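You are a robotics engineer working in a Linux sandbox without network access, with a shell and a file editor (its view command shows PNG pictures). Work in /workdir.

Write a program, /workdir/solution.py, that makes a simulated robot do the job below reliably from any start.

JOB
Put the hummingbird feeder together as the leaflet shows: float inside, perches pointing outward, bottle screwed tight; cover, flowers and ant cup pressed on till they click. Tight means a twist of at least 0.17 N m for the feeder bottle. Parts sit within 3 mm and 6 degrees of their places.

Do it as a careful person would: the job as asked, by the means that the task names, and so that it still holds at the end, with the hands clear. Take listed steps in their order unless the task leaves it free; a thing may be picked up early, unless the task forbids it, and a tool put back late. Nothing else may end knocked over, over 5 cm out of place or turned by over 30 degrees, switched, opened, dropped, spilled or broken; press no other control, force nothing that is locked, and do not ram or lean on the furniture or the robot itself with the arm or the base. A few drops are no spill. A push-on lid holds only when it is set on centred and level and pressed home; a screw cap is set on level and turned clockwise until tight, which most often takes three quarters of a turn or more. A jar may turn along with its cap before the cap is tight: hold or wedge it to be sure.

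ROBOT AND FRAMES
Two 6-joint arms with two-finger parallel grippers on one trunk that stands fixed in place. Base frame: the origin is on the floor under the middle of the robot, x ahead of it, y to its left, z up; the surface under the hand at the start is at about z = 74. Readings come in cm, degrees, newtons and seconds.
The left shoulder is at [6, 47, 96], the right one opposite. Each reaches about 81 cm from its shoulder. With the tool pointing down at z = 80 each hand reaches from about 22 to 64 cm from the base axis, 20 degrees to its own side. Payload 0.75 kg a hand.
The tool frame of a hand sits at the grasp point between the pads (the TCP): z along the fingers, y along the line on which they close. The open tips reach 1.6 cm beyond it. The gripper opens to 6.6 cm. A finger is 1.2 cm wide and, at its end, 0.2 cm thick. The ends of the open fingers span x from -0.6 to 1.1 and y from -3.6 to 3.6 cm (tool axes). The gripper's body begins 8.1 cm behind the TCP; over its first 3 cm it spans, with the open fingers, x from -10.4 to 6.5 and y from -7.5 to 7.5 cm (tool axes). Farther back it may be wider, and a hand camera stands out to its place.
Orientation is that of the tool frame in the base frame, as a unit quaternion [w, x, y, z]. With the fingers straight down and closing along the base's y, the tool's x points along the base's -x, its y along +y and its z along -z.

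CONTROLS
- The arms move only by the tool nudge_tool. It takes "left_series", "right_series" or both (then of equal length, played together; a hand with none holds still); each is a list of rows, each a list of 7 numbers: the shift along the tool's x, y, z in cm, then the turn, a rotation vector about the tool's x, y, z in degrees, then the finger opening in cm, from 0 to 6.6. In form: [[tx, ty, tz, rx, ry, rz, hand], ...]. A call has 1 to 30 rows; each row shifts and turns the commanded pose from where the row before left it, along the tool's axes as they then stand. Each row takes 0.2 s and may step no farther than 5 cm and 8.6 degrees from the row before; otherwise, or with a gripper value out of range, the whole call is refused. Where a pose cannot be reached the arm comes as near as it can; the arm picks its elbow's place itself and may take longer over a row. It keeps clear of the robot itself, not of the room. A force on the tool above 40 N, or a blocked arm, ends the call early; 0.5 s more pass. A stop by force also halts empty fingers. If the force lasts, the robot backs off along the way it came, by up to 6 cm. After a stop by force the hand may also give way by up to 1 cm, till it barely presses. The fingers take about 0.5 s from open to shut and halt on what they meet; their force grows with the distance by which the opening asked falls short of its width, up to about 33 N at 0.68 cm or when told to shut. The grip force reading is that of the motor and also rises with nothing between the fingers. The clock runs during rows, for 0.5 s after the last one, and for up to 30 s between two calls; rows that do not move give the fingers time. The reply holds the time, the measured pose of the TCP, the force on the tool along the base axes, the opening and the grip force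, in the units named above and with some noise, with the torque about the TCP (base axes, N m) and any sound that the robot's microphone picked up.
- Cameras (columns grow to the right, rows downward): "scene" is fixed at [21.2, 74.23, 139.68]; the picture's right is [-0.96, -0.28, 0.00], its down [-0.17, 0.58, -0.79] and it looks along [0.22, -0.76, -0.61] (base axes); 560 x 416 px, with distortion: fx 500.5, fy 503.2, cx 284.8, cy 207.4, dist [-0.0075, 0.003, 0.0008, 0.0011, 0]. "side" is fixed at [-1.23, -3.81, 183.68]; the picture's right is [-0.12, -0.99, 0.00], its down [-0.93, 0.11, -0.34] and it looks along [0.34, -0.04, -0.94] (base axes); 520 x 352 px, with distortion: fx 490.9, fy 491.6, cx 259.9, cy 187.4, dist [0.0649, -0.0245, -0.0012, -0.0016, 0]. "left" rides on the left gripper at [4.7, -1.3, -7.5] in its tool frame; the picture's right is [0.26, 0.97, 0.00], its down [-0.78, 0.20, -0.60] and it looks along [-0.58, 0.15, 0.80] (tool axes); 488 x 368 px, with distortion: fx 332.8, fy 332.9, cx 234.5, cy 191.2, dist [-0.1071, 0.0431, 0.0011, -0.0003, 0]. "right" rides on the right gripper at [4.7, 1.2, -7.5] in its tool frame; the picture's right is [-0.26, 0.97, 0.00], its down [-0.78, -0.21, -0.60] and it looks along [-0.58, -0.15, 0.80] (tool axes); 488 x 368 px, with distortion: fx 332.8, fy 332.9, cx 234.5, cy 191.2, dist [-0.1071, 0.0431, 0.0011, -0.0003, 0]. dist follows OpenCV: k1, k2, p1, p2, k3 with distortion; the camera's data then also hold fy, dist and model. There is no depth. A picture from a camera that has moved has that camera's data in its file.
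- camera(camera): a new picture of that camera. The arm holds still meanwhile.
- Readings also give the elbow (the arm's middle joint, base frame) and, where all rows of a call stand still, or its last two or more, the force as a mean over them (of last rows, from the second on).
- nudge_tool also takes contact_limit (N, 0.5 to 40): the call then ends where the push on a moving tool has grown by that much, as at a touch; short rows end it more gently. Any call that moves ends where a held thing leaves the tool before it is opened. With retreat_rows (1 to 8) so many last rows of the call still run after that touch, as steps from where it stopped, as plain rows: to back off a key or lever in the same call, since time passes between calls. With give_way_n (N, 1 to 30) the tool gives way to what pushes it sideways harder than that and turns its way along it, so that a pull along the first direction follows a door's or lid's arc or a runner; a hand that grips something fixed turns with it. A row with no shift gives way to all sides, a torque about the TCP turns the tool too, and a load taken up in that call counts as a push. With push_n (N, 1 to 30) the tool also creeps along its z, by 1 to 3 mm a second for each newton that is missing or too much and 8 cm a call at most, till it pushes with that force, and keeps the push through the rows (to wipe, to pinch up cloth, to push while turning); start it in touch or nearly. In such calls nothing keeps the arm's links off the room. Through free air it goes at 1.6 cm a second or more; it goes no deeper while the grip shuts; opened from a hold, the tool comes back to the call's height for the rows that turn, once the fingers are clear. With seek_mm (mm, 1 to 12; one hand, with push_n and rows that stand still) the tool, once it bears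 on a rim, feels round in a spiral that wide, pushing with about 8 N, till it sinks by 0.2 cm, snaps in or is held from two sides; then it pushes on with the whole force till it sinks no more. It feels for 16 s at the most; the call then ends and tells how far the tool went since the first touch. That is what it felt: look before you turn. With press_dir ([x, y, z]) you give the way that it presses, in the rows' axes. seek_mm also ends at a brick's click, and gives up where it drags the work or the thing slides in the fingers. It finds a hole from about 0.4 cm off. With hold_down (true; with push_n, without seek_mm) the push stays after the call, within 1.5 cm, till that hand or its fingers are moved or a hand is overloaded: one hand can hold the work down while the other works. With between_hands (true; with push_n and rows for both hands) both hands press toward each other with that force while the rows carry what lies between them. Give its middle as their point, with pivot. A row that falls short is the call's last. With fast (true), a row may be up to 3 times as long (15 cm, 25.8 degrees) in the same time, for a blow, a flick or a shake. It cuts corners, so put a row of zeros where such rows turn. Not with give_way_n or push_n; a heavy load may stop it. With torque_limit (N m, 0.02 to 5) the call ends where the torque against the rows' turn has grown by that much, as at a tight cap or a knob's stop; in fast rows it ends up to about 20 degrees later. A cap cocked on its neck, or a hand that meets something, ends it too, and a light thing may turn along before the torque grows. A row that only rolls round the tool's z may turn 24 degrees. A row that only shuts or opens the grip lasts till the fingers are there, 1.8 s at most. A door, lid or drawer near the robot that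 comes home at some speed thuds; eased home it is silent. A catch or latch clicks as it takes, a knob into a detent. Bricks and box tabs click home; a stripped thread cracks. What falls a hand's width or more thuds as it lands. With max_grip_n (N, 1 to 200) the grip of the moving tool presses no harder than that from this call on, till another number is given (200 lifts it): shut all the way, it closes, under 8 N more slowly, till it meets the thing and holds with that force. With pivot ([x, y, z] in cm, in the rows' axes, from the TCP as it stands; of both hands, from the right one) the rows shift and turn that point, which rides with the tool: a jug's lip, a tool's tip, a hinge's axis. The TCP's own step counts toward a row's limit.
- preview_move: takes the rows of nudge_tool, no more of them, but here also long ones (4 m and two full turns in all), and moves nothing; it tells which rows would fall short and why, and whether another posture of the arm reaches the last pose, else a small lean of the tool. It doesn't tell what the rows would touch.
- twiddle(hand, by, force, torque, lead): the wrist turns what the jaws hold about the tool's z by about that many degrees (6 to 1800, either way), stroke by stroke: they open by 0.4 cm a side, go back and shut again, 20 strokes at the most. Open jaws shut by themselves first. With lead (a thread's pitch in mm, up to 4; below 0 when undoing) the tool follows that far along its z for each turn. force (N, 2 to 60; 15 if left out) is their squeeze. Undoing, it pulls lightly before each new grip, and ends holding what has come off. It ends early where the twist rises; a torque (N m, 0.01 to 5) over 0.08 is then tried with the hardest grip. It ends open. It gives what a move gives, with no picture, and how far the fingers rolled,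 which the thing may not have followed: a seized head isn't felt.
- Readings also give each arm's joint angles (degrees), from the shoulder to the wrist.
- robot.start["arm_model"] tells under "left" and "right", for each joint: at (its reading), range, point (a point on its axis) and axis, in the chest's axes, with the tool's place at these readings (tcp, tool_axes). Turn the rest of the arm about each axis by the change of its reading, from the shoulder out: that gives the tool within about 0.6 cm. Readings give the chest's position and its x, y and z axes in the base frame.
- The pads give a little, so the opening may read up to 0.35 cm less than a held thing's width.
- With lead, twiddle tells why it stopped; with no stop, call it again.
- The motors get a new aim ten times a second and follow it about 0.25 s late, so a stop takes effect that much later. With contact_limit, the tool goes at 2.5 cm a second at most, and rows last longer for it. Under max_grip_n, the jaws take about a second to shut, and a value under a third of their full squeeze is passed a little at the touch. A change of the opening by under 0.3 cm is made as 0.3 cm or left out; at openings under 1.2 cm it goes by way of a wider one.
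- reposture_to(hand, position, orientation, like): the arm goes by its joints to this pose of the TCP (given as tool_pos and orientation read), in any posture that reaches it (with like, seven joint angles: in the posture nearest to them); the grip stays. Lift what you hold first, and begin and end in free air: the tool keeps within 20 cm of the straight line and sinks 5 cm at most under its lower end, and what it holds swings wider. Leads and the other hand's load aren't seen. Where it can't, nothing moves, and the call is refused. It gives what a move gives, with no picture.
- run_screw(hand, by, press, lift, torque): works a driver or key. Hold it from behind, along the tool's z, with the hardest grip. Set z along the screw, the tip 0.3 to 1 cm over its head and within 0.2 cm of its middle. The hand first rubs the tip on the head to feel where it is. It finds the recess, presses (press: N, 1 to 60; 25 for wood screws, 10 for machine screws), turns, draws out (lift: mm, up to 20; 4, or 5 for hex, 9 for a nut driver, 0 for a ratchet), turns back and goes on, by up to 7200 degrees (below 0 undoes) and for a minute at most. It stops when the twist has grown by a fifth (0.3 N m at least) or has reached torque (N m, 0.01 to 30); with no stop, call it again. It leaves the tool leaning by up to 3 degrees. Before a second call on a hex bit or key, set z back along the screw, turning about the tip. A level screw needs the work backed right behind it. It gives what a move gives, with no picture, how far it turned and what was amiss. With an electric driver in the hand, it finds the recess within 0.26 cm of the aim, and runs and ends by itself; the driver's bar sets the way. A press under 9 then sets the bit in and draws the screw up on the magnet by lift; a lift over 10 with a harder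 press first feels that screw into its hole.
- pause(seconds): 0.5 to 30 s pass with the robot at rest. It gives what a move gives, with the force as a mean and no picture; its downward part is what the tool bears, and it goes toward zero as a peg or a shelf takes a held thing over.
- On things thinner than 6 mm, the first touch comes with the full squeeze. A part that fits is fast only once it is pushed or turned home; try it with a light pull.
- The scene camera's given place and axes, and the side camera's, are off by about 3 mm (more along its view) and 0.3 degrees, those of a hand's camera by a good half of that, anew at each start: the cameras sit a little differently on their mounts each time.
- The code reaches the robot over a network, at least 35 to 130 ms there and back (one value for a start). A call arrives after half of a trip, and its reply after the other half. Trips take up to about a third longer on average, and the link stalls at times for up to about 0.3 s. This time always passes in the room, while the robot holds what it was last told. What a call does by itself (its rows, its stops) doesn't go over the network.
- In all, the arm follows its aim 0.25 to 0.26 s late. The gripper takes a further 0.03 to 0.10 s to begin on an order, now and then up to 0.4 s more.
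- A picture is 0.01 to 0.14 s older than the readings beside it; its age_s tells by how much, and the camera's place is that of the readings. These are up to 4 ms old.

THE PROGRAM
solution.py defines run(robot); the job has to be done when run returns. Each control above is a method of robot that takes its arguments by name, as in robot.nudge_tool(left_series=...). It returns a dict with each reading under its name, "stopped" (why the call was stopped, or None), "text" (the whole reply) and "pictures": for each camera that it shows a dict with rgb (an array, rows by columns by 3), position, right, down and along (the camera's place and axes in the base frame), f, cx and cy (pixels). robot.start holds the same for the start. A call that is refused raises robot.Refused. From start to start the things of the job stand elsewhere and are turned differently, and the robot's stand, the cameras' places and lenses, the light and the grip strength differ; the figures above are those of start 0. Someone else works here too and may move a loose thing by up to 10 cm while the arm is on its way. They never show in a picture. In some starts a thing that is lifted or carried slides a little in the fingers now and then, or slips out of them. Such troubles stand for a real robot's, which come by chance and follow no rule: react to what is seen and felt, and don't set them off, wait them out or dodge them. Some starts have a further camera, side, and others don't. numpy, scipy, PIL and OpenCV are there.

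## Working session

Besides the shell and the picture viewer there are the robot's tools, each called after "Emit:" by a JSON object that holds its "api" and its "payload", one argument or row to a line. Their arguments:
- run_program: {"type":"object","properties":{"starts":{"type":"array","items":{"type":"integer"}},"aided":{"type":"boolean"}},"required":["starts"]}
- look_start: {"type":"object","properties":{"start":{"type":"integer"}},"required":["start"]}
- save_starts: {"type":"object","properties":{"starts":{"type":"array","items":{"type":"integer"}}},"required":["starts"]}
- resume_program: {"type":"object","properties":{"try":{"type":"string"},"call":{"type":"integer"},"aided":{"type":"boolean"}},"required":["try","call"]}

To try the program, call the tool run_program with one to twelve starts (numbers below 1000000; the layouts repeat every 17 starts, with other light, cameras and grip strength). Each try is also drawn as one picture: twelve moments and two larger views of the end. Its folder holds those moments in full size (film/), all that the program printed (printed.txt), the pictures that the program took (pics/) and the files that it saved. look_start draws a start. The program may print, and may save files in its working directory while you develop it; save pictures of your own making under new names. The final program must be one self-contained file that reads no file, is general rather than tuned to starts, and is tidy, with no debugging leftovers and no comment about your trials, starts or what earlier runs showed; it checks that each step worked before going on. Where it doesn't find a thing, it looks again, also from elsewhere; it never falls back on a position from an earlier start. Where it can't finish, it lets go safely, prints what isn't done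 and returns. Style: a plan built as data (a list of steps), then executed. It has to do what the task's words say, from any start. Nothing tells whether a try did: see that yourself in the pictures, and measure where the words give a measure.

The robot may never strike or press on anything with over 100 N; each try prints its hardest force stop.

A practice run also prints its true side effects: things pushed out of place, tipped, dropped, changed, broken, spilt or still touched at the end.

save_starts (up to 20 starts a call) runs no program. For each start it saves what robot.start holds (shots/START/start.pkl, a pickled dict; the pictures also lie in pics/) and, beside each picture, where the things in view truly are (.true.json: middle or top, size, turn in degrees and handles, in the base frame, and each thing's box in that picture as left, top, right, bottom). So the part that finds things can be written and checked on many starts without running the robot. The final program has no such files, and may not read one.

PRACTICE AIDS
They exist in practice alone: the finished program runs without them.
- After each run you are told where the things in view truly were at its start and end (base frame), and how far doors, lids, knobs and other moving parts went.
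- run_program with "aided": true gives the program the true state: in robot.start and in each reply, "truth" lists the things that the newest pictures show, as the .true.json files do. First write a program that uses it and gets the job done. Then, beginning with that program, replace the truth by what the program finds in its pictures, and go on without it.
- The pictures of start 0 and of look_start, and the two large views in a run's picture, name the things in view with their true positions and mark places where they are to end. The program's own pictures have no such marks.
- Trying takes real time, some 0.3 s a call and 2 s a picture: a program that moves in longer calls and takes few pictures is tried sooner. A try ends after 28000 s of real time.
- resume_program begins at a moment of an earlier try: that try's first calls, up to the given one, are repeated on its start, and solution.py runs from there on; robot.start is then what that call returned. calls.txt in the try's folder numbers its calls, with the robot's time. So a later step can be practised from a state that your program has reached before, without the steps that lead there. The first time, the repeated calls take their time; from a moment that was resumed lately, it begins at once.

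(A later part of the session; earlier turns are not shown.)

```bash
cd /workdir && cat src/70_planner.py src/80_skills.py
```

```text
# ---------------------------------------------------------------- choosing arm, grasp and goal

HOVER = 5.0
OVER_BOTTLE = 19.0
WRIST_SWEEP = 16.0
RELAY_COST = 4.0


@cache
def grasps(kind):
    """All poses of the tool on a part in which the fingers fit round it, and the grip of each."""
    poses, grips = [], []
    for grip in kind.grips:
        across = unit(np.cross(Z + 1e-6 * Y, grip.axes))
        frames = np.array([pose_from([x, y, np.cross(x, y)], grip.centre) for x, y in zip(across, grip.axes)])
        tools = frames[:, None, None] @ turn(Y, np.arange(-180, 180, grip.step))[:, None] @ about_z(2) @ shift(grip.depth * Z - PAD)
        tools = tools.reshape(-1, 4, 4)
        for gap in (grip.width + 0.4, grip.gap):
            hand = np.vstack([finger(gap, side, z) for side in (-1, 1) for z in np.arange(1.6, -6, -0.3)] + [HAND_BODY])
            tools = tools[kind.bulk.distance(apply(tools, hand)).min(1) > 0.02]
        poses += list(tools)
        grips += [grip] * len(tools)
    return np.array(poses), grips


@dataclass
class Goals:
    """The poses in which a thing may end, the height from which it is lowered and the force that presses it home."""
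    poses: np.ndarray
    lift: float
    force: float = 0

    @classmethod
    def of(cls, joint, poses):
        return cls(poses, joint.depth + 2.3, joint.force)


@dataclass
class Move:
    """One carry: an arm takes a thing with a grasp and brings it to a goal, a seat or a spot on the table.

    A part that is let go over the table comes to `rest` in a pose of its own.
    """
    cost: float
    arm: Arm = None
    thing: Thing = None
    grasp: np.ndarray = None
    grip: Grip = None
    goal: np.ndarray = None
    rest: np.ndarray = None
    source: np.ndarray = None


class Planner(Scene):
    """Weighs up the ways of bringing a part somewhere."""

    @staticmethod
    def strain(arm, tools):
        """How awkward these poses of the tool are: far from upright or near the ends of the joints' travel."""
        tilt = angle_between(axis_of(tools), -Z)
        cost = np.full(tilt.shape, np.inf)
        q = arm.solve(tools[tilt < 62])
        near_end = np.maximum(1 - np.minimum(q - JOINT_LOW, JOINT_HIGH - q) / [10, 12, 25, 40, 15, 25], 0)
        cost[tilt < 62] = np.nan_to_num((tilt[tilt < 62] / 28) ** 2 + 2 * np.square(near_end).sum(-1), nan=np.inf)
        return cost

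    def effort(self, arm, tools, grips, lift, obstacles):
        """The cost of having the tool in these poses, with room to come and go, to shut and to lift the part."""
        cost, mounted = self.strain(arm, tools), [thing for thing in obstacles if thing.holder is self.feeder]
        for grip in set(grips):
            chosen = np.isfinite(cost) & [other is grip for other in grips]
            _, first, same = np.unique(np.int32(np.round(tools[chosen][:, :3].reshape(-1, 12) * 50 + 0.123)), axis=0,
                                       return_index=True, return_inverse=True)
            poses, room = tools[chosen][first], np.ones(len(first))
            checks = [(way, grip.gap, obstacles, 0) for way in
                      (poses, poses @ shift(-2 * Z), poses @ shift(-HOVER * Z), shift(lift * Z) @ poses)]
            for way, gap, things, margin in checks + [(poses, grip.width, mounted, 0.1)] * bool(mounted):
                postures = arm.solve(way)
                room[np.isnan(postures[:, 0])] = 0
                for part in np.array_split(np.flatnonzero(room > 0.1), 1 + len(poses) // 200):
                    room[part] = np.minimum(room[part], self.clearance(arm, postures[part], gap, things) - margin)
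            cost[chosen] += np.where(room > 0.1, 2 * (1 - room) ** 2, np.inf)[same.ravel()]
        return cost

    def fetching(self, arm, thing):
        """The cost of each grasp on a thing where it lies."""
        poses, grips = grasps(thing.kind)
        others = [other for other in self.obstacles(arm) if other is not thing]
        return self.effort(arm, thing.pose @ poses, grips, 3, others) + [grip.cost for grip in grips]

    def seating(self, arm, thing, goals, chosen):
        """The cost of each goal with each chosen grasp; a part is best held toward the camera and pressed from above."""
        poses, grips = grasps(thing.kind)
        tools = goals.poses[:, None] @ poses[chosen]
        unseen = np.maximum(0.2 - apply(inv(poses[chosen]), thing.kind.looks.centre)[:, 0, 0], 0)
        aslant = (goals.force + 5) / 32 * (angle_between(axis_of(tools), -Z) / 30) ** 4
        points = apply(goals.poses, np.vstack([thing.kind.bulk.points, self.load_points(thing)]))
        cramped = self.room_for(points, self.obstacles(thing, arm, self.feeder)[1:]) < 0.4
        cost = self.effort(arm, tools, [grips[k] for k in chosen], goals.lift, self.obstacles(thing, arm))
        return np.where(cramped[:, None], np.inf, cost + unseen + aslant)

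    def direct(self, thing, goals):
        """The best single carry of a thing to one of the goals."""
        poses, grips = grasps(thing.kind)
        best = Move(np.inf)
        for arm in self.arms:
            fetch = np.where([grip.firm for grip in grips], self.fetching(arm, thing), np.inf)
            usable = np.flatnonzero(fetch < min(best.cost, fetch.min() + 6))
            if len(usable):
                cost = fetch[usable] + self.seating(arm, thing, goals, usable)
                goal, index = np.unravel_index(cost.argmin(), cost.shape)
                if cost.min() < best.cost:
                    best = Move(cost.min(), arm, thing, poses[usable[index]], grips[usable[index]], goals.poses[goal])
        return best

    def free_spots(self, spared, inset, step=2):
        """Spots on the table top and the free room round each."""
        spots = grid(np.arange(max(self.table[0, 0], 20) + inset, self.table[1, 0] - inset, step),
                     np.arange(self.table[0, 1] + inset, self.table[1, 1] - inset, step), [TABLE])
        spots = spots[[self.on_table_top(spot) for spot in spots]]
        room = np.full(len(spots), 99.0)
        for obstacle in self.obstacles(*spared)[2:]:
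            hull = cv2.convexHull(np.float32(apply(obstacle.pose, obstacle.kind.bulk.points)[:, :2]))
            room = np.minimum(room, [-cv2.pointPolygonTest(hull, tuple(map(float, spot[:2])), True) for spot in spots])
        return spots, room

    def places_for(self, thing):
        """Free places on the table: the poses in which to let a thing go, those it comes to rest in, and their cost."""
        kind = thing.kind
        spots, room = self.free_spots([thing], 5 + kind.looks.radius)
        crowded = np.maximum(kind.looks.radius + 6 - room, 0) ** 2 / 8 + np.where(room < kind.looks.radius + 1.5, np.inf, 0)
        crowded += norm(spots - thing.centre) / 60
        reach = np.array([stretch(arm, spots, 48) for arm in self.arms])
        chosen = {index for score in (*reach, reach.sum(0)) for index in spread_out(spots, score + crowded, 2, 5)}
        if not chosen:
            raise Trouble(f'there is no room for the {kind.name}')
        places = [(spots[index], crowded[index], yaw, drop) for index in chosen for yaw in about_z(12) for drop in kind.drops]
        let_go, resting = (on_table(kind, np.array([shift(spot) @ yaw @ drop[k] @ shift(-kind.looks.centre)
                                                    for spot, _, yaw, drop in places])) for k in (0, 1))
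        return let_go, resting, np.array([crowd + angle_between(drop[0][2, :3], drop[1][2, :3]) / 40 for _, crowd, _, drop in places])

    def over_table(self, arm, kind, places):
        """The cost of each grasp on a part in each of these free places."""
        poses, grips = grasps(kind)
        hands = np.array([apply(pose, np.vstack([finger(grip.gap, -1, 1.6), finger(grip.gap, 1, 1.6), HAND_BODY]))
                          for pose, grip in zip(poses, grips)])
        levels, same = np.unique(places[:, 2].round(3), axis=0, return_inverse=True)
        lowest = (hands @ levels[:, :3].T + levels[:, 3] - TABLE - np.r_[np.zeros(12), np.full(len(HAND_BODY), 0.6)][:, None]).min(1)
        place, index = np.nonzero(lowest.T[same.ravel()] > 0.15)
        cost = np.full((len(places), len(poses)), np.inf)
        cost[place, index] = self.strain(arm, places[place] @ poses[index])
        return cost

    def relay(self, thing, goals):
        """The best first carry of a series that lays a part down and takes it anew till it can go to a goal."""
        poses, grips = grasps(thing.kind)
        let_go, resting, penalty = self.places_for(thing)
        penalty, extra = penalty + RELAY_COST, np.array([grip.cost for grip in grips])
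        firm, seat = np.flatnonzero([grip.firm for grip in grips]), np.full((2, len(grips)), np.inf)
        for k, arm in enumerate(self.arms):
            seat[k, firm] = self.seating(arm, thing, goals, firm).min(0)
        put, take = ([self.over_table(arm, thing.kind, places) for arm in self.arms] for places in (let_go, resting))
        onward = np.full(len(let_go), np.inf)
        for _ in range(3):
            held = [np.minimum(seat[k], (put[k] + (onward + penalty)[:, None]).min(0)) for k in range(2)]
            onward = np.min([(take[k] + held[k] + extra).min(1) for k in range(2)], 0)

        def among_obstacles(arm, pose, strain, other_costs):
            few = np.argsort(strain + other_costs)[:40]
            cost = other_costs[few] + self.effort(arm, pose @ poses[few], [grips[i] for i in few], 3, self.obstacles(thing, arm))
            return cost.min(), few[cost.argmin()]

        best = Move(np.inf)
        for k, arm in enumerate(self.arms):
            fetch = self.fetching(arm, thing)
            hope = (fetch + put[k]).min(1) + penalty + onward
            for place in np.argsort(hope)[:40]:
                if hope[place] < best.cost - 1:
                    cost, index = among_obstacles(arm, let_go[place], put[k][place], fetch)
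                    cost += penalty[place] + min(among_obstacles(taker, resting[place], take[j][place], held[j] + extra)[0]
                                                 for j, taker in enumerate(self.arms))
                    if cost < best.cost:
                        best = Move(cost, arm, thing, poses[index], grips[index], let_go[place], resting[place])
        return best

    def next_move(self, things, goals):
        """A good carry for one of the things: straight to a goal if that is easy enough."""
        best = Move(np.inf)
        for plan, good_enough in ((self.direct, 3), (self.relay, 12)):
            for thing in sorted(things, key=lambda thing: norm(thing.centre - self.feeder.centre)):
                best = min(best, plan(thing, goals), key=lambda move: move.cost)
                if best.cost < good_enough:
                    break
            if best.cost < 8:
                break
        return best

    def site_cost(self, spots, joints):
        """A rough measure of how hard it is to put on these kinds of part while the feeder stands on the spots."""
        onto, cost = np.array([stretch(arm, spots, 51) for arm in self.arms]), np.zeros(len(spots))
        for part in (part for joint in joints for part in self.loose(joint.kind)):
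            fetch = np.array([stretch(arm, part.centre, 55) for arm in self.arms])
            cost += np.minimum((fetch[:, None] + onto).min(0) - fetch.min(), onto.min(0) + 2 * RELAY_COST)
        if BOTTLE_IN_NECK in joints:
            above = shift(spots * [1, 1, 0] + (TABLE + OVER_BOTTLE + 1) * Z) @ DOWN @ about_z(2)[:, None]
            cost += np.min([30 * stretch(arm, spots, 53) + 50 * np.isnan(arm.solve(above)[..., 0]).all(0) for arm in self.arms], 0)
            cost += 20 * np.maximum(WRIST_SWEEP - self.room_for(origin(above[0])[:, None] + 4 * Z, self.furniture[2:]), 0)
        return cost

    def hindrance(self, site, joints):
        """How much is in the way of the hands at the empty seats while the feeder stands in this pose."""
        home, self.feeder.pose, cost = self.feeder.pose, site, 0
        for joint in joints:
            part, firm = Thing(joint.kind, site), np.flatnonzero([grip.firm for grip in grasps(joint.kind)[1]])
            for poses in self.empty_seats(joint):
                easiest = min(self.seating(arm, part, Goals.of(joint, poses[::3]), firm).min() for arm in self.arms)
                cost += np.clip(easiest - RELAY_COST, 0, 40)
        self.feeder.pose = home
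        return cost

    def better_site(self, joints, later):
        """The carry of the feeder to a place that suits the joints better; its cost is net of that gain.

        Those that come `later` count only as far as they would spare it a second carry.
        """
        feeder = self.feeder
        spots, room = self.free_spots([feeder], 9, step=1)
        headroom = self.room_for(spots[:, None] + 12 * Z, self.furniture[2:] + self.tall_things(feeder))
        cramped = np.where(room > 9.6, np.square(np.maximum([13 - room, 18 - headroom, 33 - spots[:, 0]], 0)).sum(0) / 4, np.inf)
        spots, cramped = np.vstack([spots, feeder.centre]), np.r_[cramped, 0]
        afterwards = self.site_cost(spots, later)
        cost = self.site_cost(spots, joints) + cramped + np.minimum(afterwards - (afterwards + cramped).min(), 3 * RELAY_COST)
        cost = cost[:-1] - cost[-1] - self.hindrance(feeder.pose, joints)
        best = Move(np.inf)
        for index in spread_out(spots, cost, 8, 4):
            if cost[index] < min(best.cost - 1, -RELAY_COST):
                move = self.direct(feeder, Goals(shift(spots[index]) @ about_z(12), 3))
                if move.cost + cost[index] < best.cost:
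                    move.cost += cost[index] + self.hindrance(move.goal, joints)
                    best = min(best, move, key=lambda move: move.cost)
        return best


def distance_from(arm, spots):
    return norm((spots - arm.shoulder)[..., :2])


def stretch(arm, spots, easy):
    """A cost that grows as spots lie farther from an arm's shoulder than is easy, or very close to it."""
    distance = distance_from(arm, spots)
    return (distance - np.clip(distance, 43, easy)) ** 2 / 50


def spread_out(spots, cost, count, apart):
    """The indices of the cheapest few spots that lie well apart."""
    chosen = []
    for index in np.argsort(cost)[:np.isfinite(cost).sum()]:
        if len(chosen) < count and all(norm(spots[index] - spots[other]) >= apart for other in chosen):
            chosen.append(index)
    return chosen
# ---------------------------------------------------------------- handling parts

PROBES = turn(Z, 137.5 * np.arange(8))[:, :3, 0] * np.r_[0, np.linspace(0.15, 0.32, 7)][:, None]


class Handler(Planner):
    """Takes parts, carries them, sets them down and pushes them into their seats."""

    def __init__(self, robot):
        super().__init__(robot)
        self.move = None

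    def go_to(self, arm, pose):
        posture = arm.solve(pose)
        if np.isnan(posture).any():
            raise Trouble(f'the {arm.hand} arm cannot reach that far')
        self.go(arm, posture)

    def pick(self, move):
        """Takes a thing and lifts it; False if it has turned out to lie otherwise than was thought."""
        arm, thing, planned = move.arm, move.thing, move.thing.pose
        self.use(arm)
        arm.opening = arm.gap = move.grip.gap
        self.go(arm, self.side_step(arm, thing.pose @ move.grasp @ shift(-HOVER * Z), marks_of(thing)))
        views = []
        for distance in (2.5, 0):
            views.append(self.photograph(arm))
            if not self.locate(thing, views) and (distance or not self.locate(thing, views[:1])):
                self.inspect(arm, thing)
                return False
            change = twist_to(planned, thing.pose)
            if norm(change[:3]) > 1 or norm(change[3:]) > 12:
                return False
            goal = thing.pose @ move.grasp
            if distance:
                self.go_to(arm, goal @ shift(-HOVER * Z))
            arm.slide(goal @ shift(-distance * Z))
        arm.tip = PAD
        arm.settle(goal, 0.15)
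        arm.grip(0)
        if not self.holds(move):
            self.let_go(move)
            thing.lost = True
            raise Trouble(f'the fingers missed the {thing.kind.name}')
        self.move, move.source = move, thing.pose
        thing.give_to(arm)
        arm.retreat(shift(3 * Z) @ arm.pose)
        self.check_held(move)
        return True

    @staticmethod
    def holds(move):
        return max(move.grip.width - 0.5, 0.05) < move.arm.gap < move.grip.width + 0.25

    def check_held(self, move):
        """Makes sure that the part is still in the hand and measures how it lies there; returns the picture."""
        if not self.holds(move):
            raise Trouble(f'the {move.thing.kind.name} is not between the fingers as it should be')
        view, thing = self.photograph(move.arm), move.thing
        if self.measure_held(view, thing).share < 0.25 and in_sight(view, thing.kind, thing.pose, self.sight(view, thing)[1]) > 0.3:
            raise Trouble(f'the {thing.kind.name} has turned in the fingers')
        return view

    def let_go(self, move, holder=None):
        """Opens the hand and draws it back; over the table it opens wide, so that nothing stays hooked on a finger."""
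        arm, wide = move.arm, min(move.grip.gap + 2.5 * (holder is None), OPEN)
        move.thing.give_to(holder)
        self.move = None
        arm.grip(move.grip.gap)
        for back in (1.5, HOVER - 1.5):
            self.open_if_free(arm, wide, move.thing)
            arm.retreat(arm.pose @ shift(-back * Z))
        self.open_if_free(arm, wide, move.thing)

    def lay_down(self, move):
        arm, thing = move.arm, move.thing
        self.go_to(arm, shift(3 * Z) @ move.goal @ inv(thing.place))
        self.measure_held(self.photograph(arm), thing)
        arm.slide(shift(0.1 * Z) @ move.goal @ inv(thing.place))
        thing.lost = True
        self.let_go(move)
        thing.pose = move.goal if move.rest is None else move.rest

    def put_aside(self, move):
        """Lays a part that could not be brought to its goal on a free spot close by, or back where it was."""
        arm, thing = move.arm, move.thing
        arm.retreat(shift(2.5 * Z) @ arm.pose)
        let_go, resting, cost = self.places_for(thing)
        let_go, resting = (np.concatenate([poses, [move.source]]) for poses in (let_go, resting))
        cost = np.r_[cost + norm(origin(let_go[:-1]) - thing.centre) / 8 + self.random.uniform(0, 1, len(cost)), 8]
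        cost += np.minimum(self.effort(arm, let_go @ inv(thing.place), [move.grip], 3, self.obstacles(arm)), 99)
        move.goal, move.rest = let_go[cost.argmin()], resting[cost.argmin()]
        self.lay_down(move)

    def recover(self):
        """Gets the hands empty and clear after a mishap."""
        move = self.move
        if move:
            move.arm.grip(0)
            if move.arm.gap > min(0.5 * move.grip.width, 0.15):
                self.put_aside(move)
            else:
                move.thing.give_to(None)
                move.thing.pose, move.thing.lost, self.move = on_table(move.thing.kind, move.thing.pose), True, None
        for arm in self.arms:
            if self.clearance(arm, arm.q[None], arm.gap, self.obstacles(arm))[0] < 0.5:
                arm.retreat(arm.pose @ shift(-3 * Z))

    def line_up(self, move, seat, depth):
        """Holds a part just over the mouth of its seat, by pictures of both; returns the tool's pose at home."""
        arm, thing, feeder = move.arm, move.thing, self.feeder

        def goal(height):
            return feeder.pose @ seat @ shift(height * Z) @ inv(thing.place)

        bottom = thing.kind.bulk.low[2] * Z
        marks = np.vstack([apply(seat, lathe((1.2, depth), sides=12) + bottom), FEEDER_MARKS])
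        for _ in range(4):
            self.go(arm, self.side_step(arm, goal(depth + 2), apply(feeder.pose, marks)))
            before = feeder.pose
            if not self.locate(feeder, [self.check_held(move)]):
                self.inspect(arm, feeder)
            elif norm(origin(before) - origin(feeder.pose)) < 1:
                break
        self.go_to(arm, goal(depth + 2))
        arm.slide(goal(depth + 0.6))
        self.locate(feeder, [self.check_held(move)])
        arm.tip = apply(thing.place, bottom)[0]
        return goal(0)

    @staticmethod
    def sink(arm, home, joint):
        """Lowers the held part till it is home or on the rim, pressing harder where it sticks.

        Returns its height over `home` and whether it has clicked.
        """
        height, push, firm, snaps = -arm.miss(home)[2], 0, False, arm.sounds['snap']
        for _ in range(40):
            inside = joint.has_entered(height)
            if firm:
                arm.press(push)
            else:
                arm.lean(shift((height - (0.4 if inside and height > 0.6 else 0.22)) * Z) @ home, push)
            progress, height = height + arm.miss(home)[2], -arm.miss(home)[2]
            if arm.sounds['snap'] > snaps or height < (-0.5 if joint.force else 0.15):
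                break
            if progress > 0.06:
                continue
            if firm or inside and arm.force[2] > 5:
                firm, push = True, push + 2.5 if firm else 9
                if push > joint.force + 2:
                    break
            elif push < (12 if inside else 4 if arm.force[2] < 3 else 1):
                push += 1.5
            else:
                break
        arm.lean(arm.pose, 0)
        return height, arm.sounds['snap'] > snaps

    def insert(self, move, seat, joint):
        """Puts the held part into its seat and lets go. Where it meets the rim, it tries spots round about."""
        arm = move.arm
        for _ in range(3):
            home, height = self.line_up(move, seat, joint.depth), joint.depth
            for aside in apply(turn(Z, self.random.uniform(0, 360)), PROBES):
                arm.settle(shift(aside + (height + 0.5) * Z) @ home, 0.06)
                height, clicked = self.sink(arm, shift(aside) @ home, joint)
                if clicked if joint.clicks else abs(height) < 0.45:
                    self.let_go(move, self.feeder)
                    move.thing.place = seat
                    return
                if joint.has_entered(height) or height > joint.depth + 0.6:
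                    break
                arm.retreat(shift(0.6 * Z) @ arm.pose)
            arm.retreat(shift((joint.depth + 2 + arm.miss(home)[2]) * Z) @ arm.pose)
        raise Trouble(f'the {move.thing.kind.name} does not go home')
```

```bash
cd /workdir && cat src/50_room.py src/60_scene.py
```

```text
# ---------------------------------------------------------------- the room and moving through it

class Room:
    """Everything the hands can run into, and safe ways between those things."""

    def __init__(self, robot):
        self.arms = [Arm(robot, 'left'), Arm(robot, 'right')]
        self.things = []
        self.furniture = [fixture('table', (-50, 150), (-150, 150), (0, TABLE)),
                          fixture('platform', (-30, 18.5), (-64, 64), (0, 83.6))]
        self.random = np.random.default_rng(0)

    def load(self, arm):
        return [thing for thing in self.things if thing.is_on(arm)]

    def obstacles(self, *spared):
        return self.furniture + [thing for thing in self.things if not any(thing.is_on(one) for one in spared)]

    def load_points(self, root):
        """Points on a thing, or a hand's load, with all that is fixed to it, in the root's frame."""
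        points = [apply(inv(root.pose) @ thing.pose, thing.kind.bulk.points[::1 + len(thing.kind.bulk.points) // 120])
                  for thing in self.things if thing.is_on(root)]
        return np.vstack([np.zeros((0, 3))] + points)

    @staticmethod
    def room_for(points, obstacles):
        """The least distance from each set of points to the obstacles."""
        return np.min([obstacle.distance(points).min(-1, initial=99) for obstacle in obstacles], 0)

    def clearance(self, arm, postures, gap, obstacles, load=np.zeros((0, 3))):
        """The free room round the arm in each posture; its bulky links count as a little larger."""
        frames = arm.chain(postures + arm.error[:6])
        forearm = np.moveaxis(np.linspace(origin(frames[2]), origin(frames[3]), 8), 0, -2)
        tips = apply(frames[-1], np.vstack([finger_points(round(gap, 1)), load]))
        return np.minimum(self.room_for(tips, obstacles),
                          np.minimum(self.room_for(apply(frames[-1], HAND_BODY), obstacles) - 0.6,
                                     self.room_for(forearm, obstacles) - 5))

    def route(self, arm, goal):
        """Postures that lead to the goal: out of the tight spot, across as low as is safe, and in again."""
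        obstacles, load = self.obstacles(arm), self.load_points(arm)
        ends = np.array([arm.q, goal])
        margin = min(1.3, *self.clearance(arm, ends, arm.gap, obstacles, load) - 0.15)
        tools = arm.tool(ends)
        inward = unit((arm.shoulder - origin(tools)) * [1, 1, 0])

        def free(a, b, margin):
            postures = np.linspace(a, b, int(np.abs(a - b) @ [0.7, 0.7, 0.6, 0.3, 0.3, 0.15]) + 2)
            return all(self.clearance(arm, part, arm.gap, obstacles, load).min() > margin
                       for part in (postures[2::4], postures) if len(part))

        @cache
        def via(end, rise, back):
            height = max(origin(tools)[:, 2].min() + rise - tools[end, 2, 3], 0)
            posture = arm.solve(shift(height * Z + back * inward[end]) @ tools[end]) if height or back else ends[end]
            return posture if not np.isnan(posture).any() and free(ends[end], posture, margin) else None

        if norm(np.diff(origin(tools), axis=0))[0] < 8 and free(*ends, margin):
            return [goal]
        ways = grid((0, 1.5, 3, 5, 8, 12, 17, 23, 30), (0, 3, 8, 16), (0, 3, 8, 16))
        for wanted in (1.3, margin):
            for rise, out, back in ways[np.argsort(ways @ [1, 0.6, 0.6], kind='stable')]:
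                first, second = via(0, rise, out), via(1, rise, back)
                if first is not None and second is not None and free(first, second, wanted):
                    return [first, first, second, second, goal]
        raise Trouble(f'the {arm.hand} arm has no free way')

    def go(self, arm, goal, tries=3):
        """Moves an arm to a posture; if it only stalls under its own weight, it sets off again."""
        path = self.route(arm, goal)
        try:
            arm.follow(path)
        except Trouble:
            if tries == 1 or 'blocked' not in str(arm.reply['stopped']) or norm(arm.force) > 12:
                raise
            self.go(arm, goal, tries - 1)

    def open_if_free(self, arm, gap, *spared):
        """Opens the fingers this far if there is room for them."""
        if arm.gap < gap - 0.4 and self.clearance(arm, arm.q[None], gap, self.obstacles(*spared))[0] > 0.15:
            arm.grip(gap)

    def park(self, arm):
        goal = arm.solve(shift([30, 55 * arm.side, 102]) @ DOWN)
        if norm(arm.q - goal) > 6:
            self.go(arm, goal)

    def use(self, arm):
        """Gets the other arm out of the way."""
        self.park(next(other for other in self.arms if other is not arm))

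    def best_view(self, arm, tools, points, cost):
        """The free posture, for one of these poses, that is cheapest and shows most of the points."""
        postures, hidden = arm.solve(tools), finger_mask(arm, arm.gap)
        for thing in self.load(arm):
            hidden |= silhouette(arm.lens, arm.picture_size, inv(arm.pose @ arm.eye) @ thing.pose, thing.kind.bulk.solids)
        hidden[:8] = hidden[-8:] = hidden[:, :8] = hidden[:, -8:] = 1
        cost = cost(postures) + 12 * sample(hidden, project(arm.lens, apply(inv(tools @ arm.eye), points))).mean(1)
        obstacles, load = self.obstacles(arm), self.load_points(arm)
        for chunk in np.array_split(np.argsort(cost)[:min(np.isfinite(cost).sum(), 600)], 30):
            free = chunk[self.clearance(arm, postures[chunk], arm.gap, obstacles, load) > 1.5]
            if len(free):
                return postures[free[0]]
        raise Trouble(f'the {arm.hand} arm has nowhere to look from')

    def viewpoint(self, arm, points, distances, unlike=(), slant=45, past=()):
        """A posture from which the camera sees the points, `past` some tall things, other than the given postures."""
        count = 4000
        tools = rot(self.random.normal(0, 18, (count, 3)) * [1, 1, 0]) @ turn(Z, self.random.uniform(0, 360, count)) @ DOWN
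        spots = np.c_[self.random.uniform(0.15, 0.85, (count, 2)) * arm.picture_size, np.ones(count)]
        rays = unit(np.einsum('nij,nj->ni', (tools @ arm.eye)[:, :3, :3], spots @ inv(arm.lens).T))
        places = points.mean(0) - rays * self.random.uniform(*distances, (count, 1))

        def cost(postures):
            novelty = norm((postures[:, None] - np.reshape(unlike, (-1, 6))) * [1, 1.5, 1.5, 1, 1, 0.5]).min(1, initial=90)
            sight_lines = points.mean(0) - rays[:, None] * np.arange(2, 20, 2)[:, None]
            blocked = sum(5 * (thing.distance(sight_lines).min(1) < 1.5) for thing in past)
            return blocked + np.maximum(angle_between(rays, -Z) - slant, 0) / 5 + norm(postures - arm.q) / 120 - novelty / 25

        return self.best_view(arm, shift(places - origin(tools @ arm.eye)) @ tools, points, cost)

    def side_step(self, arm, pose, points):
        """A posture close to this pose of the tool, and hardly turned from it, from which the camera sees the points."""
        steps = self.random.normal(0, 1, (3000, 6)) * [4, 4, 4, 4, 4, 4] * self.random.uniform(0.2, 2, (3000, 1))
        return self.best_view(arm, twisted(pose, steps), points, lambda postures: norm(postures - arm.solve(pose)) / 7)

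    def photograph(self, arm):
        return View(arm, arm.robot.camera(camera=arm.hand)['pictures'][arm.hand])
# ---------------------------------------------------------------- knowing where things are

FEEDER_MARKS = lathe((8.5, 1), (6, 2.6), sides=12)
SLIDES = twisted(shift(PAD), grid((-0.8, -0.4, 0, 0.4, 0.8), [0], (-0.4, 0, 0.4, 0.8), [0], (-30, -12, 0, 12, 30), [0])) @ shift(-PAD)


def marks_of(thing):
    """A few points spread over a thing."""
    points = thing.kind.looks.points
    return apply(thing.pose, points[::1 + len(points) // 40])


class Scene(Room):
    """The room together with the ways of finding things in it and of keeping track of them."""

    def __init__(self, robot):
        super().__init__(robot)
        self.table = np.array([[18, -80], [90, 80]])
        self.leaflet = fixture('leaflet', (0, 1), (-1, 1), (0, 1), shift([200, 0, 0]))
        self.feeder = self.cover_seat = None

    def all_of(self, kind):
        return [thing for thing in self.things if thing.kind is kind]

    def mounted(self, kind):
        return [thing for thing in self.all_of(kind) if thing.holder is self.feeder]

    def loose(self, kind):
        return [thing for thing in self.all_of(kind) if thing.holder is None]

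    def empty_seats(self, joint):
        """For each seat that is still empty, the poses in which a part may sit in it."""
        seats = self.cover_seat @ joint.seats if joint.on_cover else joint.seats
        return [self.feeder.pose @ seat @ about_z(joint.spins) for seat in seats
                if all(norm(origin(seat) - origin(part.place)) > 1 for part in self.mounted(joint.kind))]

    def tall_things(self, beside):
        return [bottle for bottle in self.all_of(BOTTLE) if not bottle.is_on(beside)]

    def on_table_top(self, spot):
        behind = apply(inv(self.leaflet.pose), spot)[0]
        return (spot[:2] > self.table[0]).all() and (spot[:2] < self.table[1]).all() and (behind[0] < 0 or abs(behind[1]) > 21)

    def sight(self, view, thing):
        """A view with the pixels that tell nothing about this thing: what is before it or of its colour."""
        eye = origin(view.camera)

        def hides(other):
            if other is thing or other.kind in BLOCKS:
                return False
            if other.kind.colour == thing.kind.colour or (other.kind.colour, thing.kind.colour) == ('red', 'pink'):
                return True
            if thing.is_on(other) or thing.is_on(view.arm):
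                return False
            return other.is_on(thing) or norm(other.centre - eye) < norm(thing.centre - eye)

        return view, view.hiding(filter(hides, self.things))

    def spotted(self, kind, views, known, spread=RESTING):
        """Matches of a kind to whatever the known things leave unexplained in the views, the surest first."""
        matches = []
        for view in views:
            hidden = view.hiding([thing for thing in known if thing.kind not in BLOCKS] + [self.leaflet], 5)
            for blob in candidates(view, kind, hidden, self.on_table_top):
                match = recognise([(view, hidden)], kind, blob, spread)
                if match.score > 0.5:
                    match.score *= min(1, 0.55 + 0.5 * in_sight(view, kind, match.pose, hidden))
                    matches.append(match)
        return sorted(matches, key=lambda match: -match.score)

    def discover(self, kind, views):
        """Adds the parts of a kind that are still missing and that the views show."""
        for match in self.spotted(kind, views, self.things):
            thing = Thing(kind, match.pose)
            apart = all(other.distance(thing.centre[None]) > 0.4 * kind.looks.radius
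                        for other in self.things if other.kind not in BLOCKS)
            if match.score > 0.45 and apart and len(self.all_of(kind)) < kind.count:
                thing.lost = match.score < 0.65 or thing.lies_oddly
                self.things.append(thing)

    # the first look round

    def sweep(self, arm, aside):
        """Pictures of an arm's half of the table from above."""
        side, views = arm.side, []
        near = [shift([24, (y + aside) * side, 99]) @ turn(Y, 14) for y in (58, 41, 23, 5)]
        far = [shift([42, (y + aside) * side, 100]) @ turn(Z, -side * yaw) @ turn(Y, -4)
               for y, yaw in ((8, 8), (25, 0), (41, 0), (58, 0))]
        self.use(arm)
        arm.grip(OPEN)
        for pose in near + far:
            self.go(arm, arm.solve(pose @ DOWN))
            views.append(self.photograph(arm))
        return views

    def calibrate(self):
        """Looks at the base in many postures, which shows how the arms differ from their readings."""
        calibration, base = Calibration(self.arms), self.feeder
        for arm in self.arms[::-1]:
            self.use(arm)
            postures, used = [], 0
            while used < 8 and len(postures) < 13:
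                postures.append(self.viewpoint(arm, apply(base.pose, FEEDER_MARKS), (23, 34), postures, slant=50))
                self.go(arm, postures[-1])
                view = self.photograph(arm)
                match = self.search(base, [(view, view.blocked)], LOOSE, LOOSE)
                if match.score > 0.7 and match.points > 100:
                    change = twist_to(base.pose, match.pose)
                    if not calibration.stays or norm(change[[0, 1, 5]] / [1, 1, 6]) > (1 if used > 1 else 5):
                        calibration.begin_stay(match.pose)
                    calibration.add(view, match)
                    base.pose, used = calibration.stays[-1], used + 1
            if used < 5:
                raise Trouble(f'the {arm.hand} camera does not see the base')

    def survey(self):
        """Calibrates both arms and finds the furniture and all parts."""
        self.things, self.feeder, views = [], None, []
        self.furniture[2:] = [fixture('things', (18, 100), (-100, 100), (0, 88)),
                              fixture('leaflet', (0, 30), (-100, 100), (0, 31), shift([48, 0, TABLE]) @ turn(Y, 29.7))]
        for aside in (0, 8, 4):
            for arm in self.arms:
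                views += self.sweep(arm, aside)
                remove_cast(arm, [view for view in views if view.arm is arm])
            if self.feeder is None:
                match = best_of(self.spotted(BASE, views, [], LOOSE))
                if match.score < 0.7:
                    continue
                self.feeder = Thing(BASE, on_table(BASE, levelled(match.pose)))
                self.things.append(self.feeder)
                self.calibrate()
                self.table = np.array(find_table(views))
                self.leaflet = find_leaflet(views, self.table[1, 0])
            for kind in PARTS[1:]:
                self.discover(kind, views)
            if all(len(self.all_of(kind)) == kind.count for kind in PARTS):
                break
        if self.feeder is None:
            raise Trouble('the base is nowhere to be seen')
        self.things += find_blocks(views, self.things, self.on_table_top)
        (_, right), (far, left) = self.table
        self.furniture[2:] = [self.leaflet, fixture('wall', (far, 200), (-200, 200), (0, 200)),
                              fixture('ledge', (far - 7, 200), (-200, 200), (96, 200)),
                              fixture('neighbour', (0, 200), (-200, right), (0, 92)),
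                              fixture('neighbour', (0, 200), (left, 200), (0, 92))]

    # looking again

    def search(self, thing, sights, near, anew):
        """The best match of a thing close to where it was or, failing that, in its neighbourhood."""
        kind, (view, hidden) = thing.kind, sights[-1]
        match = refine(sights, kind, thing.pose, near)
        if match.score < 0.8 or thing.lost and thing is not self.feeder:
            blobs_near = candidates(view, kind, hidden, lambda spot: norm((spot - thing.centre)[:2]) < 16 and self.on_table_top(spot))
            other = best_of(recognise(sights, kind, blob, anew) for blob in blobs_near)
            if max(match.score, other.score) < 0.75 and len(sights) > 1 and thing is not self.feeder:
                turns = ANY_TURN if kind in (PERCH, FLOWER, FLOAT) else None
                odd = best_of(recognise(sights, kind, blob, LOOSE, turns) for blob in blobs_near)
                other = odd if odd.score > other.score + 0.05 else other
            match = other if other.score > match.score + 0.03 else match
        match.pose = spun_like(kind, match.pose, thing.pose)
        return match

    def locate(self, thing, views):
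        """Updates a thing's pose from pictures; False if they do not show it."""
        if thing is self.feeder:
            thing.pose = on_table(BASE, levelled(thing.pose))
        match = self.search(thing, [self.sight(view, thing) for view in views], LEVEL if thing is self.feeder else KNOWN, RESTING)
        if match.score < 0.55 or match.points < (50 if thing is self.feeder else 25):
            return False
        thing.pose = match.pose
        return True

    def inspect(self, arm, thing):
        """Looks at a thing from near, and if it is gone, round about from higher up."""
        self.use(arm)
        if not self.load(arm):
            self.open_if_free(arm, OPEN)
        size, expected, postures, views = thing.kind.looks.radius, thing.centre, [], []
        for attempt in range(8):
            points, distances = marks_of(thing), (13 + size, 18 + size)
            if attempt and not views:
                points, distances = thing.centre + lathe((5, 0), (11, 0), sides=12), (27, 36)
            postures.append(self.viewpoint(arm, points, distances, postures, 35, self.tall_things(thing)))
            self.go(arm, postures[-1])
            views = views[-1:] + [self.photograph(arm)]
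            if self.locate(thing, views):
                plain = thing.kind is not PERCH and not thing.lies_oddly and norm(thing.centre - expected) < 1.5
                if len(views) > 1 or plain and not attempt:
                    thing.lost = False
                    return
            else:
                view, hidden = self.sight(views[-1], thing)
                unsure = candidates(view, thing.kind, hidden, lambda spot: norm(spot - thing.centre) < 3)
                views = [view] if unsure or self.locate(thing, [view]) else []
        if thing is not self.feeder:
            self.things.remove(thing)
        raise Trouble(f'the {thing.kind.name} is not where it was')

    def measure_held(self, view, thing):
        """Fits the part between the fingers: as it was or, if that suits the picture badly, as it may have slid."""
        kind, tool, (_, hidden) = thing.kind, view.arm.pose, self.sight(view, thing)
        match = fit([(view, hidden)], kind, thing.pose, HELD, (8, 5, 3, 2), tool[:3, :3], worth=25)
        if match.share < 0.85:
            poses = tool @ SLIDES @ thing.place
            overlaps = [overlap(view.covered(pose, kind.solids), view.coloured(kind.colour), hidden) for pose in poses]
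            slid = max((fit([(view, hidden)], kind, pose, SLID, (14, 9, 5, 3, 2), tool[:3, :3], worth=50)
                        for pose in (thing.pose, *poses[np.argsort(overlaps)[-2:]])), key=lambda match: match.share)
            if slid.share > max(match.share + 0.15, 0.6) and slid.points > 1.1 * match.points:
                match = slid
        if match.share > 0.35 and match.points >= 15:
            thing.pose = match.pose
        return match

    def sits(self, view, thing):
        """Whether a picture shows a part in the place where it has been put; None if that place is hidden."""
        view, hidden = self.sight(view, thing)
        if in_sight(view, thing.kind, thing.pose, hidden) > 0.3:
            match = refine([(view, hidden)], thing.kind, thing.pose, SEATED)
            return min(match.score, match.share - 0.05) > 0.55
```

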